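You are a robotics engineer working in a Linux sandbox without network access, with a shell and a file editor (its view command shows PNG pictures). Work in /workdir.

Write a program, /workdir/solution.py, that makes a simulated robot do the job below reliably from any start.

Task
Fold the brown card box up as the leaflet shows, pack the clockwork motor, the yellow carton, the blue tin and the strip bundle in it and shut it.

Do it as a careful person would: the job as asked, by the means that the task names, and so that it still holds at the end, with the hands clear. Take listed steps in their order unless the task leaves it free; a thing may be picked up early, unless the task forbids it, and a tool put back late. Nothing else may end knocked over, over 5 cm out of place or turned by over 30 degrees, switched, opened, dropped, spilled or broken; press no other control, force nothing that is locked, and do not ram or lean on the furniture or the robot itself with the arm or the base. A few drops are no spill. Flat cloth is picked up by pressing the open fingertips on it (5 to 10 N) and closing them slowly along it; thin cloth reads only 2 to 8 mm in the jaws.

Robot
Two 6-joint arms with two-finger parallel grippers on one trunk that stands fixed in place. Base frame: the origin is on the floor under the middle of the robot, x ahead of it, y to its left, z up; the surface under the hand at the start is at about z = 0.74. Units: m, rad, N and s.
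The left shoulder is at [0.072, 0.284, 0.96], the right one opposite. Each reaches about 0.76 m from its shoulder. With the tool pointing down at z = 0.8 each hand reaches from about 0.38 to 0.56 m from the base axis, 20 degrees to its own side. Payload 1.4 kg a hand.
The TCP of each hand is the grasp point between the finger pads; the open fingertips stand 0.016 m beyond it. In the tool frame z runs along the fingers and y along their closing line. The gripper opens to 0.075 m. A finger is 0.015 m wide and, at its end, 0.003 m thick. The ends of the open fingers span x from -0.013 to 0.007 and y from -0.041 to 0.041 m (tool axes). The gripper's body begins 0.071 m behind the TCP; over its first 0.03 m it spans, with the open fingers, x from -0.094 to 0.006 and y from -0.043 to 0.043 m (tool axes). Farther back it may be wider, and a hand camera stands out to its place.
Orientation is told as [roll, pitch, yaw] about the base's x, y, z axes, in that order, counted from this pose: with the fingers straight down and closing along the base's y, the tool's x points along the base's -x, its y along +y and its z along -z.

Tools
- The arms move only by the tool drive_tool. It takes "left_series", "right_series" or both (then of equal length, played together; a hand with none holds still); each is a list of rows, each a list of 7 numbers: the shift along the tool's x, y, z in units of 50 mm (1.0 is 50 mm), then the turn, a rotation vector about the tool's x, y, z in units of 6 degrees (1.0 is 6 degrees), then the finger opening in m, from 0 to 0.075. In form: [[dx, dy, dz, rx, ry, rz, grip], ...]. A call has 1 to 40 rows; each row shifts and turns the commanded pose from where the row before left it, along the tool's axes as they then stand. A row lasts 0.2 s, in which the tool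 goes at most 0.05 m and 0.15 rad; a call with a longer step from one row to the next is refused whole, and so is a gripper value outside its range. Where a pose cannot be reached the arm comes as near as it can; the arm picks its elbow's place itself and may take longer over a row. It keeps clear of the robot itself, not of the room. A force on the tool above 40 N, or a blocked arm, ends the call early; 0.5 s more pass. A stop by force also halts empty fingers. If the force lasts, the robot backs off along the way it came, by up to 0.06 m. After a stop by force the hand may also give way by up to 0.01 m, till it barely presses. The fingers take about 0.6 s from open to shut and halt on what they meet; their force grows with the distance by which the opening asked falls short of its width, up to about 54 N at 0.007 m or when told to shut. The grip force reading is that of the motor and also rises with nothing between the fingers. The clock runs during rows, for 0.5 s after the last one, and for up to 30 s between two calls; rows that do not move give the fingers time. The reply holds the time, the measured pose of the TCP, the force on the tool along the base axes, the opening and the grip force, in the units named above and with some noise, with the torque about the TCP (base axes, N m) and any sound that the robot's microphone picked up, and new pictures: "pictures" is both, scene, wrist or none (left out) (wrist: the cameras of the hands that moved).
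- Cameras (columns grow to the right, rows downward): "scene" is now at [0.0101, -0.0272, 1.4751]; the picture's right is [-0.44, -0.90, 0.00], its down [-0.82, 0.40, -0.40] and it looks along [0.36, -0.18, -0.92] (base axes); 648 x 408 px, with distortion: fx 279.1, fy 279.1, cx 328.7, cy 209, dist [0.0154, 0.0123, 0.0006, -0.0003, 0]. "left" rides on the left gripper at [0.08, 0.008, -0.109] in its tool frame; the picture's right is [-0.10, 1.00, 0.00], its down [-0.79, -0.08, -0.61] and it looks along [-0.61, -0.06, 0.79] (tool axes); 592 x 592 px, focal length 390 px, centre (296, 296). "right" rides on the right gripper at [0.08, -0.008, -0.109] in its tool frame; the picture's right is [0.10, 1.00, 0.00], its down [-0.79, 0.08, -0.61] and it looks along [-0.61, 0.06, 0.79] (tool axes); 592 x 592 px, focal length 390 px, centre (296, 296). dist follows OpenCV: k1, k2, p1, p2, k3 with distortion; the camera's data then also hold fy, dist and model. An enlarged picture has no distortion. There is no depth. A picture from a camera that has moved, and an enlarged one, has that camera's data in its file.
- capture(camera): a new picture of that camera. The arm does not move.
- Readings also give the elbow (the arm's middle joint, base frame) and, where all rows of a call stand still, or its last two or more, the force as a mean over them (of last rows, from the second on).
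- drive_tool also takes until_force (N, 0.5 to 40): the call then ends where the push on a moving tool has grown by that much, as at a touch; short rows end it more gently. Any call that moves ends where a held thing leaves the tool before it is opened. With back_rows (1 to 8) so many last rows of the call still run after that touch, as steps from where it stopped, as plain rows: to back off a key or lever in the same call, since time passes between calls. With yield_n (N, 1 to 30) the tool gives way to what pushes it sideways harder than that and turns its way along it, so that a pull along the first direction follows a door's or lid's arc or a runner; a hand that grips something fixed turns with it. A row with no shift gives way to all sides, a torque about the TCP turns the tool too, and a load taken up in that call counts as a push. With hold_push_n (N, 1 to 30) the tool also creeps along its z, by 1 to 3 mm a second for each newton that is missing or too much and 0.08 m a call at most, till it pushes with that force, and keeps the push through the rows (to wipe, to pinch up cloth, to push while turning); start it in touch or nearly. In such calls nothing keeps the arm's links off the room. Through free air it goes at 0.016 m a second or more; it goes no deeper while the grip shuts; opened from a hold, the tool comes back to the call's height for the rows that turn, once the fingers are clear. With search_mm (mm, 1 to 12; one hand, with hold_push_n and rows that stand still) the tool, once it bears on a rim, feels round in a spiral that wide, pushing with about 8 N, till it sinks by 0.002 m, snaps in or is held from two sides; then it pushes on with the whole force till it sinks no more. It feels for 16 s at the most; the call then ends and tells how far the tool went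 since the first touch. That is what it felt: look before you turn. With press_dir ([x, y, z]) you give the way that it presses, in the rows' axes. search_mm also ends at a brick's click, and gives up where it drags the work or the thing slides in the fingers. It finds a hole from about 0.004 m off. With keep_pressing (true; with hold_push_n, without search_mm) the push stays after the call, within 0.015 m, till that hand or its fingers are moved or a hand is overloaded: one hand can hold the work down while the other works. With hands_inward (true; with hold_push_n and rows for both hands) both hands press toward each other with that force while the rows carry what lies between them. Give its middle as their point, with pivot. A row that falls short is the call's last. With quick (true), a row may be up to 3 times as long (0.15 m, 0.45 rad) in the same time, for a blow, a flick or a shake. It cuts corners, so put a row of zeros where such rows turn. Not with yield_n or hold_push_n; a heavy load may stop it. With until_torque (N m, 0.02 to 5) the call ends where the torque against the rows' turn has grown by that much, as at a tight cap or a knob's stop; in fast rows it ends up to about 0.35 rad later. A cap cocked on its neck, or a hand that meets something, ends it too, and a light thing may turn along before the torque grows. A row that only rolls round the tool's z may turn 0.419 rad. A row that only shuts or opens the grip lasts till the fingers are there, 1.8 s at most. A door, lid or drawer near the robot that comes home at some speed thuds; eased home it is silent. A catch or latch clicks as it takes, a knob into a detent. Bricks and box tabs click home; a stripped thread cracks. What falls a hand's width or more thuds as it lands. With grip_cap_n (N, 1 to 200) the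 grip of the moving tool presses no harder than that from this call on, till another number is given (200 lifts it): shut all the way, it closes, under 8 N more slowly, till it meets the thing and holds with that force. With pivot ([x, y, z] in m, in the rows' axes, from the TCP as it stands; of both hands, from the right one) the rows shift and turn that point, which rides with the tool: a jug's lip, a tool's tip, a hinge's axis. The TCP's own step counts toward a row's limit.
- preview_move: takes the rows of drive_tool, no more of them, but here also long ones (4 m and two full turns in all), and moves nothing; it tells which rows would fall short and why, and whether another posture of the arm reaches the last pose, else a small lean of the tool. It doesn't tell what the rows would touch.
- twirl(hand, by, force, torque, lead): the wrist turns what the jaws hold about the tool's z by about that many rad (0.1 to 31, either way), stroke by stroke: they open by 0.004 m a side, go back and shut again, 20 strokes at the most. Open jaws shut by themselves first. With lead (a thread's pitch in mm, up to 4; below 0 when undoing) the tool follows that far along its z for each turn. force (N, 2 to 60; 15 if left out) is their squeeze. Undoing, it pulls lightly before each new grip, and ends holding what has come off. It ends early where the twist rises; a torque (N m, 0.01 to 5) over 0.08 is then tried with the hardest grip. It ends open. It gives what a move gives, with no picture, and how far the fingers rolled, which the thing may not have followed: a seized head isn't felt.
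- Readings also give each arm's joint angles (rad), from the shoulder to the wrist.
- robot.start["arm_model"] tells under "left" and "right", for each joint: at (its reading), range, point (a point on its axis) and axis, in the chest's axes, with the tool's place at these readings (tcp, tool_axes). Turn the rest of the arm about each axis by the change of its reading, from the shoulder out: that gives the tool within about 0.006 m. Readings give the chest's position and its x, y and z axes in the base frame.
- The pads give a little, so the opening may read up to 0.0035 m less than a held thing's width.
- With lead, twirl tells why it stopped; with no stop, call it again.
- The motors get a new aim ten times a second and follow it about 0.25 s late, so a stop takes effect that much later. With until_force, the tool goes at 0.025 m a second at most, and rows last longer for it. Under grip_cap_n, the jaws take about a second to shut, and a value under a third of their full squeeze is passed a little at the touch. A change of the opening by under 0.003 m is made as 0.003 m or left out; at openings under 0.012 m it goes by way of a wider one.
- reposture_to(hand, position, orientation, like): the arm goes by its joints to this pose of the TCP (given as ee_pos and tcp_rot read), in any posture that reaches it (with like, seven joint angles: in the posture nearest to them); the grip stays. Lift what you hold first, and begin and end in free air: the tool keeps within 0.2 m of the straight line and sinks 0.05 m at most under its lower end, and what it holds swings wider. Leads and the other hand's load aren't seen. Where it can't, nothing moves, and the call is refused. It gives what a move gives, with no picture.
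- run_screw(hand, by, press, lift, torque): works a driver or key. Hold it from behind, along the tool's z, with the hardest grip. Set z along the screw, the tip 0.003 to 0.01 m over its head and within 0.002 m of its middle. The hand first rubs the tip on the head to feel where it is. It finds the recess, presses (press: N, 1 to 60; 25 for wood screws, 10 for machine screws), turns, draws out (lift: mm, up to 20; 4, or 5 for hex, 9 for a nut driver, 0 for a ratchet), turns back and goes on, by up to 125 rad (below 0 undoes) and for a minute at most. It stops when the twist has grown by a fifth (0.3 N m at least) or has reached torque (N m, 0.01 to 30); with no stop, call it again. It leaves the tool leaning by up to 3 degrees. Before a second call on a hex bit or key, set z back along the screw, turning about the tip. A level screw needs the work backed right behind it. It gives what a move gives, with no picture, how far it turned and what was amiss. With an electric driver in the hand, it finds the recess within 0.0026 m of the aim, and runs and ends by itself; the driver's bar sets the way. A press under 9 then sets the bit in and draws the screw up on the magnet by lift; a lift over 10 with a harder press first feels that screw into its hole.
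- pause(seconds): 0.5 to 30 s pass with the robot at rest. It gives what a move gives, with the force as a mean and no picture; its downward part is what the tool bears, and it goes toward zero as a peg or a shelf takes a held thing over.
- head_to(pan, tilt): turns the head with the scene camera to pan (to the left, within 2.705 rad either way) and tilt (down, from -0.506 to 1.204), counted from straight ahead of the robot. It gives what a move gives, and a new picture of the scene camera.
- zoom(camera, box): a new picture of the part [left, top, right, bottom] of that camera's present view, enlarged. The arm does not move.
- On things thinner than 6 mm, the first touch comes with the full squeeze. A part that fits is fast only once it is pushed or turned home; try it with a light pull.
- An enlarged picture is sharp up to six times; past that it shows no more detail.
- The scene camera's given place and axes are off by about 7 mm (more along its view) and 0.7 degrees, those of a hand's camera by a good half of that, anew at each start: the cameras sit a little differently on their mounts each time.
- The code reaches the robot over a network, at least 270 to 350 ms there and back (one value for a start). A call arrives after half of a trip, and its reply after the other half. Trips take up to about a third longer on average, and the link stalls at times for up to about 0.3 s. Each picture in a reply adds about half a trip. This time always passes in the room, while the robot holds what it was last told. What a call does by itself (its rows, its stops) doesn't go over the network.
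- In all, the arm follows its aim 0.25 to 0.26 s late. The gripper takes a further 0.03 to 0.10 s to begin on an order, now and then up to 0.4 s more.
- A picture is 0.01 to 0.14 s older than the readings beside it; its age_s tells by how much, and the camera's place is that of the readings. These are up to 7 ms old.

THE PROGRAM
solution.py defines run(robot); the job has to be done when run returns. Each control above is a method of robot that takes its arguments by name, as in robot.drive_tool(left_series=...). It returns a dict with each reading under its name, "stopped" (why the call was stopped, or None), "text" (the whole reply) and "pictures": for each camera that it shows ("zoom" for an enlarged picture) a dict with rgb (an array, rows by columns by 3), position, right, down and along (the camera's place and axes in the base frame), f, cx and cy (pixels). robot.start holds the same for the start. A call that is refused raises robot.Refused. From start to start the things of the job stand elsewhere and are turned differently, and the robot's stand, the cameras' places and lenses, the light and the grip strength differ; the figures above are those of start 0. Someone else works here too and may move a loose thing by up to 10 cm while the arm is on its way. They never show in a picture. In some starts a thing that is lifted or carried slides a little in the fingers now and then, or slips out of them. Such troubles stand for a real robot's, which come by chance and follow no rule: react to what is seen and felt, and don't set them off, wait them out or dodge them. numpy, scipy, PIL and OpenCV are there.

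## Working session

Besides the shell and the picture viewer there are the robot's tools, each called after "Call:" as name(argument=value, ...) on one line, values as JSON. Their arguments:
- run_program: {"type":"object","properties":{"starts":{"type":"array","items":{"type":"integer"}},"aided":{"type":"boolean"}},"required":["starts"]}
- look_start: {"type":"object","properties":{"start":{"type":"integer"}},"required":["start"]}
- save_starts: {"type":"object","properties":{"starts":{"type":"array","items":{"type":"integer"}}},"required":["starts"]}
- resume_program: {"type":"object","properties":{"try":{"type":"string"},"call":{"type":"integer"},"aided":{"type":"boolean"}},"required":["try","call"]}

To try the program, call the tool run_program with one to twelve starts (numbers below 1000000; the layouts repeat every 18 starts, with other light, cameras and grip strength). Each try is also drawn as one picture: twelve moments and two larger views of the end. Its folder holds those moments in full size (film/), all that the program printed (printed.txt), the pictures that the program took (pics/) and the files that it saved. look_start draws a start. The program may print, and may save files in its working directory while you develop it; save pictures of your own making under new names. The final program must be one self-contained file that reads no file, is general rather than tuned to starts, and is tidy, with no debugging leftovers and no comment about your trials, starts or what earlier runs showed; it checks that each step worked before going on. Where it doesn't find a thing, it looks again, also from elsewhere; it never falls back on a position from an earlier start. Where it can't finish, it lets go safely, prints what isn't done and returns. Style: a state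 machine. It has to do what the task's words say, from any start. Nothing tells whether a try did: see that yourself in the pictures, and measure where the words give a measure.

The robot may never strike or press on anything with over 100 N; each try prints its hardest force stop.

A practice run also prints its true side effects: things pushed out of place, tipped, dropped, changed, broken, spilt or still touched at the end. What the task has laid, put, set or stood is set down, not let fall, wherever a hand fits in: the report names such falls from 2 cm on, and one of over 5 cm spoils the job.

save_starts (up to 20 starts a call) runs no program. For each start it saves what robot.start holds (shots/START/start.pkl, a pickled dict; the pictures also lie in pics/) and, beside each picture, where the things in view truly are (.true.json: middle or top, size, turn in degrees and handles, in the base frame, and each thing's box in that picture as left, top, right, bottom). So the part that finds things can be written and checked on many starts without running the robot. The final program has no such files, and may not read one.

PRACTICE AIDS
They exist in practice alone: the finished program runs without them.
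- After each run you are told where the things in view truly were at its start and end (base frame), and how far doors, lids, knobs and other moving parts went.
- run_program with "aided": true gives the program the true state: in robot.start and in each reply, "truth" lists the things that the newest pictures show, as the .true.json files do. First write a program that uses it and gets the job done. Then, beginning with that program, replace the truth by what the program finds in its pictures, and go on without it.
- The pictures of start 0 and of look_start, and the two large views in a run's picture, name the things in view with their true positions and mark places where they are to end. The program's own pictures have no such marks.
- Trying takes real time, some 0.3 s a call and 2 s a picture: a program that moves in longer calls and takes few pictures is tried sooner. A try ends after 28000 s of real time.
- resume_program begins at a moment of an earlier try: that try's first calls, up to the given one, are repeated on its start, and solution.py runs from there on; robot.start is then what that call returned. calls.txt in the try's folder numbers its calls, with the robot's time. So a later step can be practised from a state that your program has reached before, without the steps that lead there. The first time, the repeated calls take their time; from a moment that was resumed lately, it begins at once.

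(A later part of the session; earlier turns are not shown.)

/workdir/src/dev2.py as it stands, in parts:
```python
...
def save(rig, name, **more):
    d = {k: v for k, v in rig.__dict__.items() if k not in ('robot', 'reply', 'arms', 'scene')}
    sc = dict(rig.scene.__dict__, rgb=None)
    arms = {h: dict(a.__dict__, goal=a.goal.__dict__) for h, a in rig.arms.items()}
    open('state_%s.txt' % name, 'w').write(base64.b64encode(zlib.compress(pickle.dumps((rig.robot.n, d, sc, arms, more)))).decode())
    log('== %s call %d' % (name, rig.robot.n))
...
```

View /tmp/end0.png

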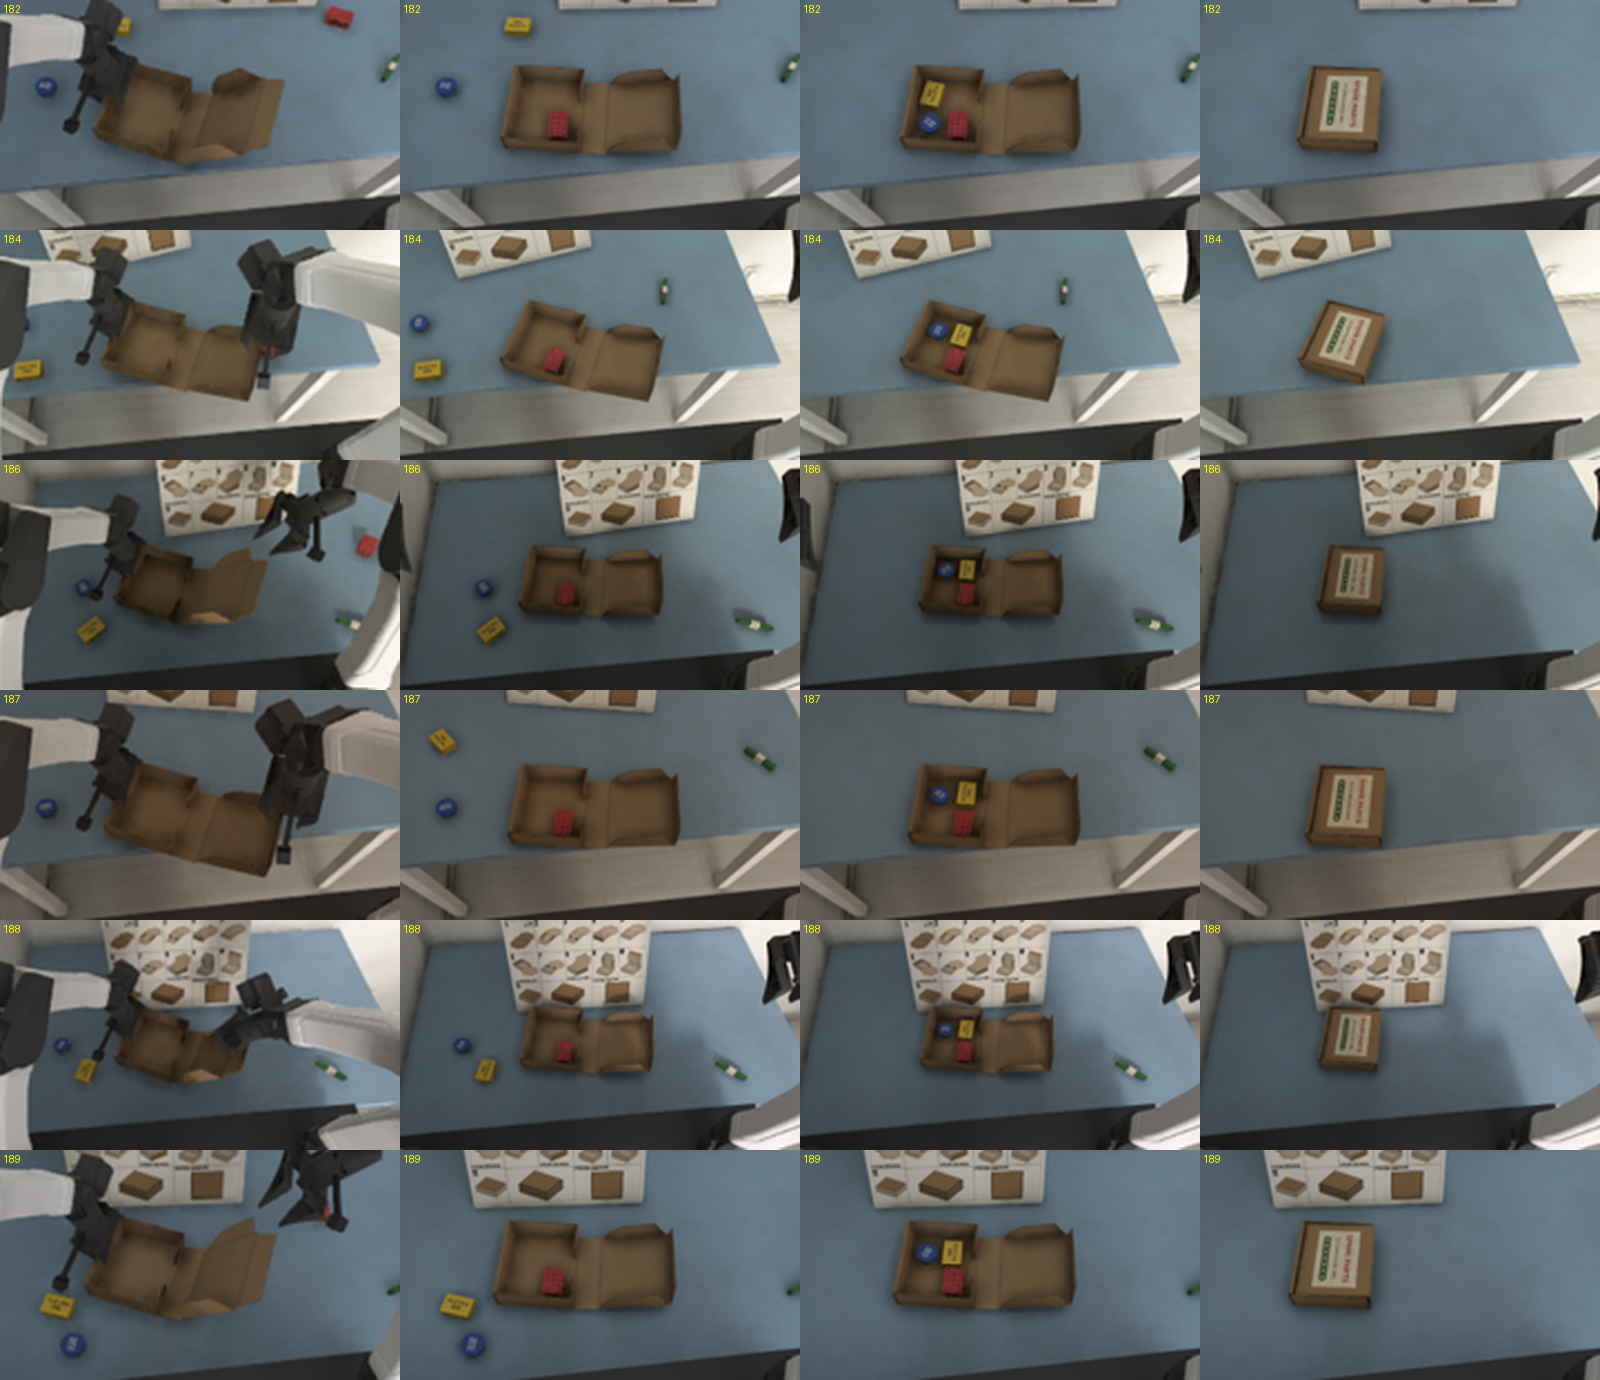

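View /tmp/end1.png

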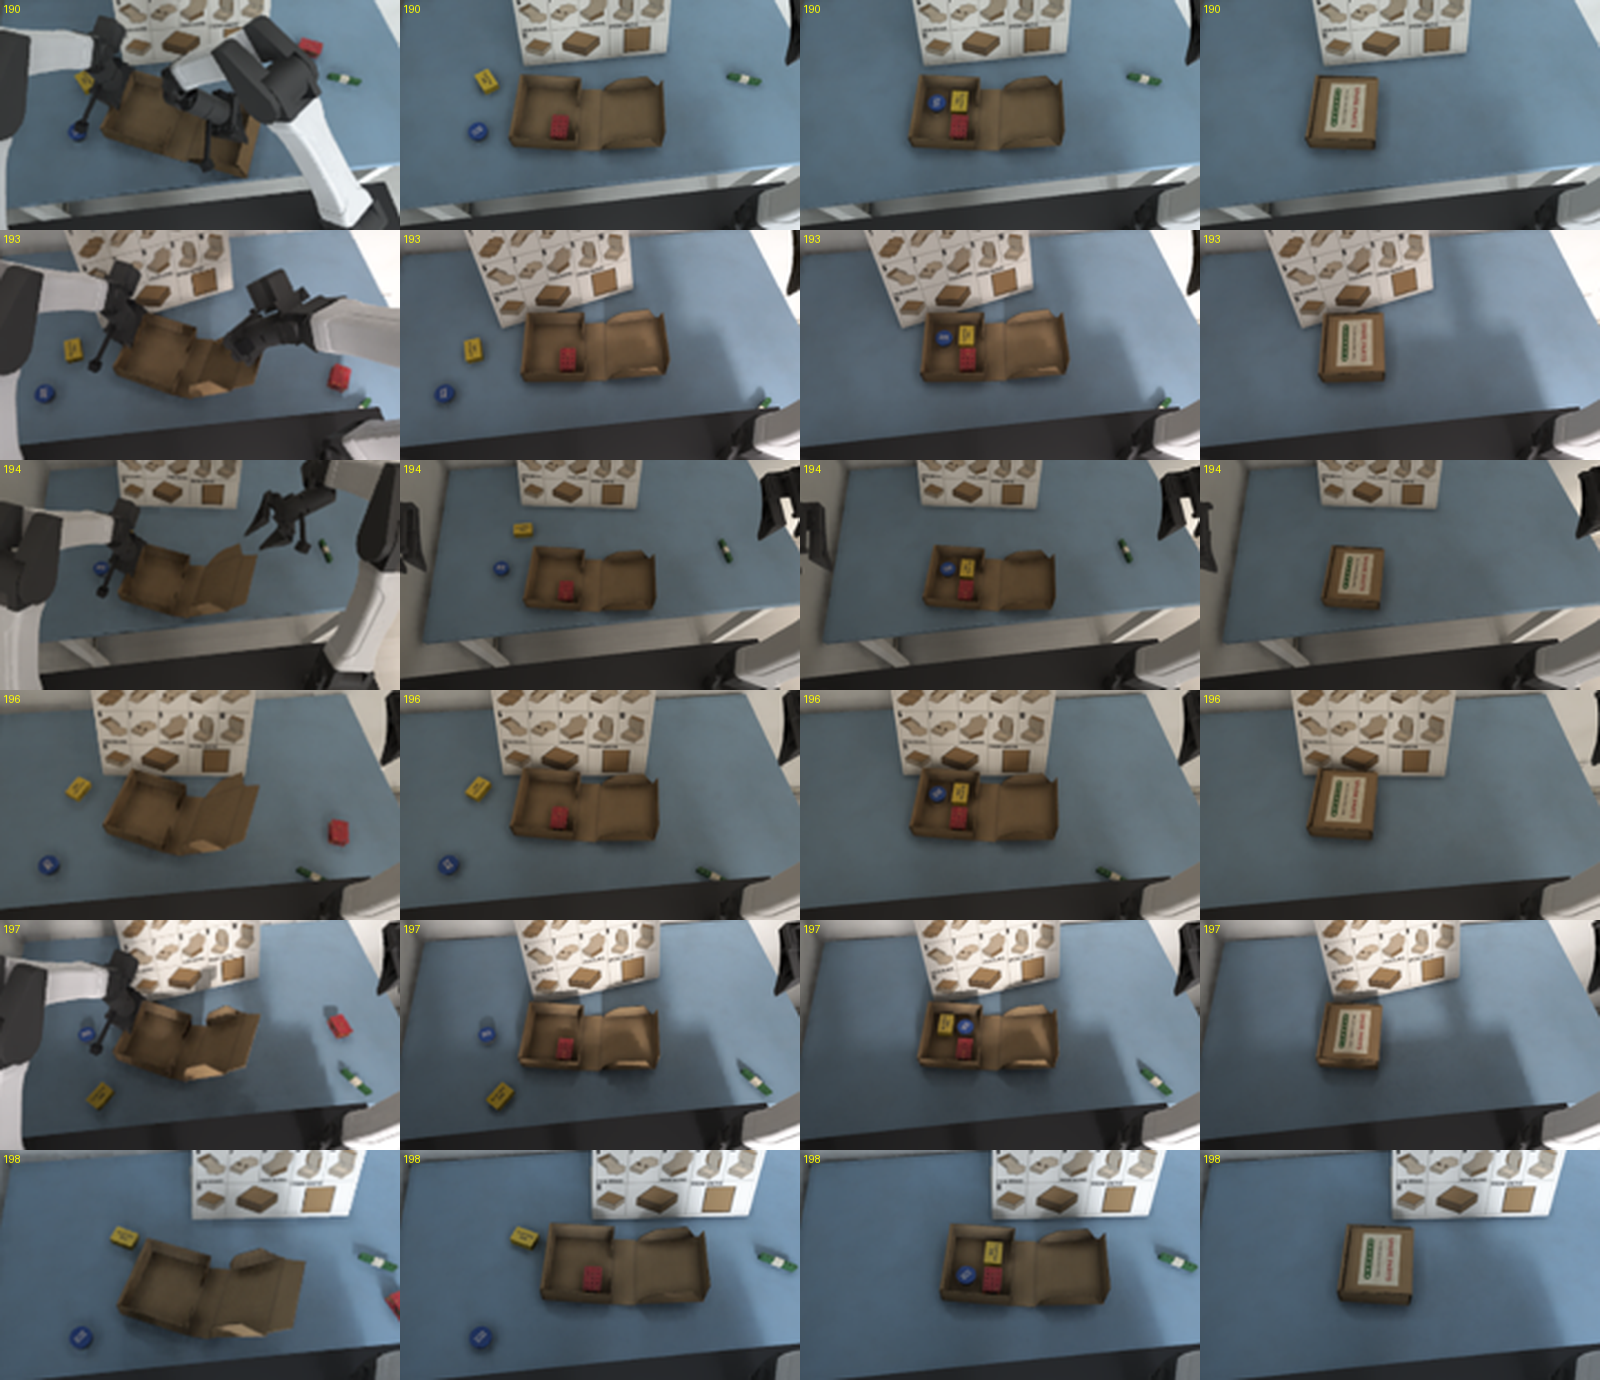

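```bash
cd /workdir && python3 - <<'E'
from PIL import Image, ImageDraw
import glob
fs = sorted(glob.glob('runs/104_start*/film.png'))
out = Image.new('RGB', (3 * 560, 4 * 350))
for k, f in enumerate(fs):
    t = Image.open(f).convert('RGB').crop((0, 600, 640, 1000)).resize((560, 350), Image.LANCZOS)
    ImageDraw.Draw(t).text((3, 3), f.split('/')[1][-3:], fill=(255, 255, 0))
    out.paste(t, (560 * (k % 3), 350 * (k // 3)))
out.save('/tmp/end2.png')
E
grep -nE "#|start [0-9]|run [0-9]|trial|debug" solution.py | cut -c1-150; grep -n "print(" solution.py; cmp solution.py runs/104_start198/solution.py && echo unchanged
```

```text
13:# ---------------------------------------------------------------- arm model
117:# Capsules round the links: link, two ends and radius (mm). Link 3 is the hand, link 4 a finger.
166:# ---------------------------------------------------------------- box model
167:# Box axes (mm): origin on the table under the middle of the base, y toward the lid, z up.
263:# ---------------------------------------------------------------- pictures
435:# ---------------------------------------------------------------- the things to pack
439:# A thing's patch of colour (mm): its least area, the thinnest streak that belongs to it, and the widest gap between its parts.
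550:# ---------------------------------------------------------------- measuring the box
673:# ---------------------------------------------------------------- arms
938:# ---------------------------------------------------------------- poses
995:# ---------------------------------------------------------------- planning
1206:# ---------------------------------------------------------------- looking
1324:# ---------------------------------------------------------------- holding and shifting the box
1509:# ---------------------------------------------------------------- folding the tray
1811:# ---------------------------------------------------------------- folding the lid
1929:# ---------------------------------------------------------------- packing
2119:# ---------------------------------------------------------------- the state machine
1153:                print(f'letting go: {trouble}')
2218:            print(f'{name}: {trouble}')
2228:        print('The box is folded, packed and shut.')
2230:        print('Not done: ' + ', '.join(names[names.index(name):]) + '.')
unchanged
```

View /tmp/end2.png

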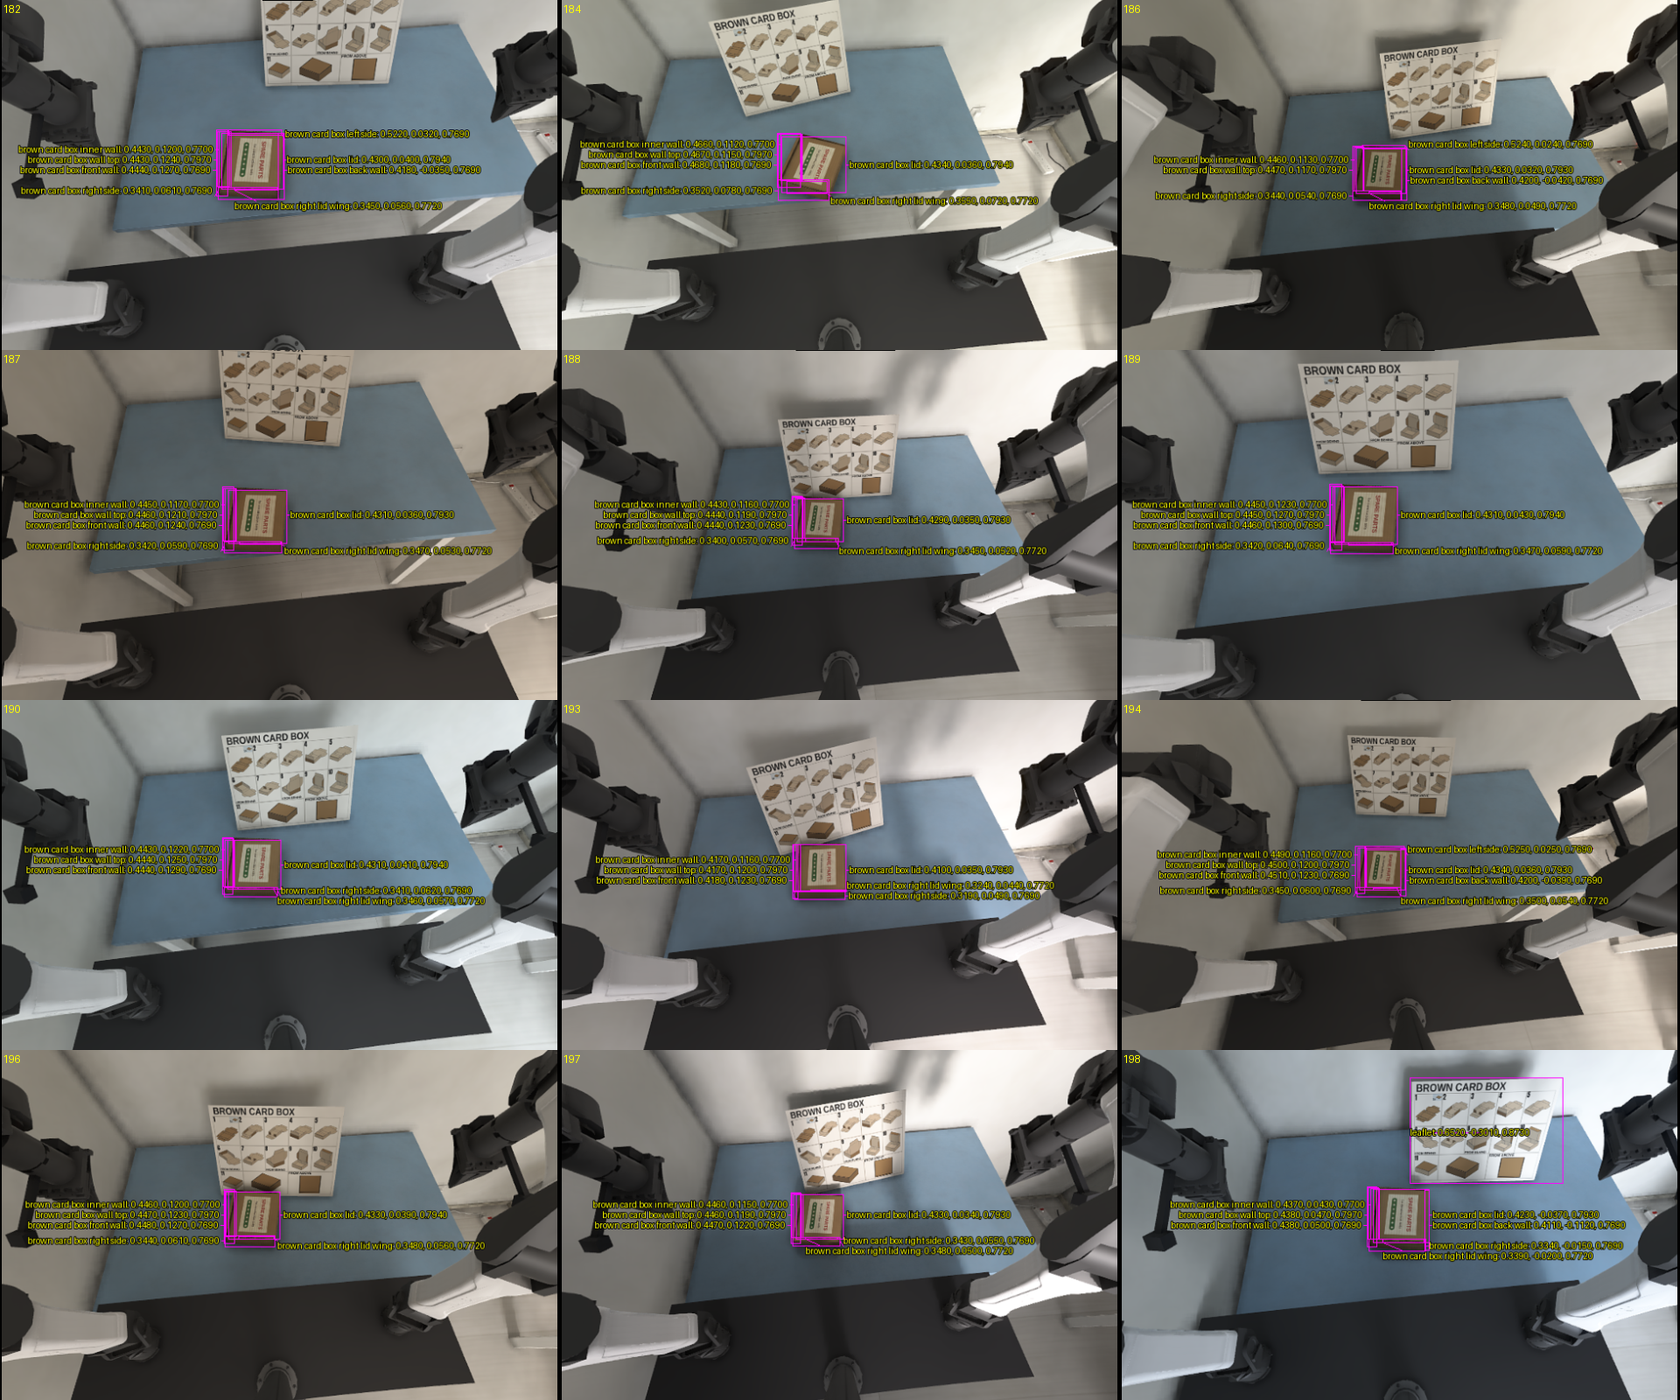

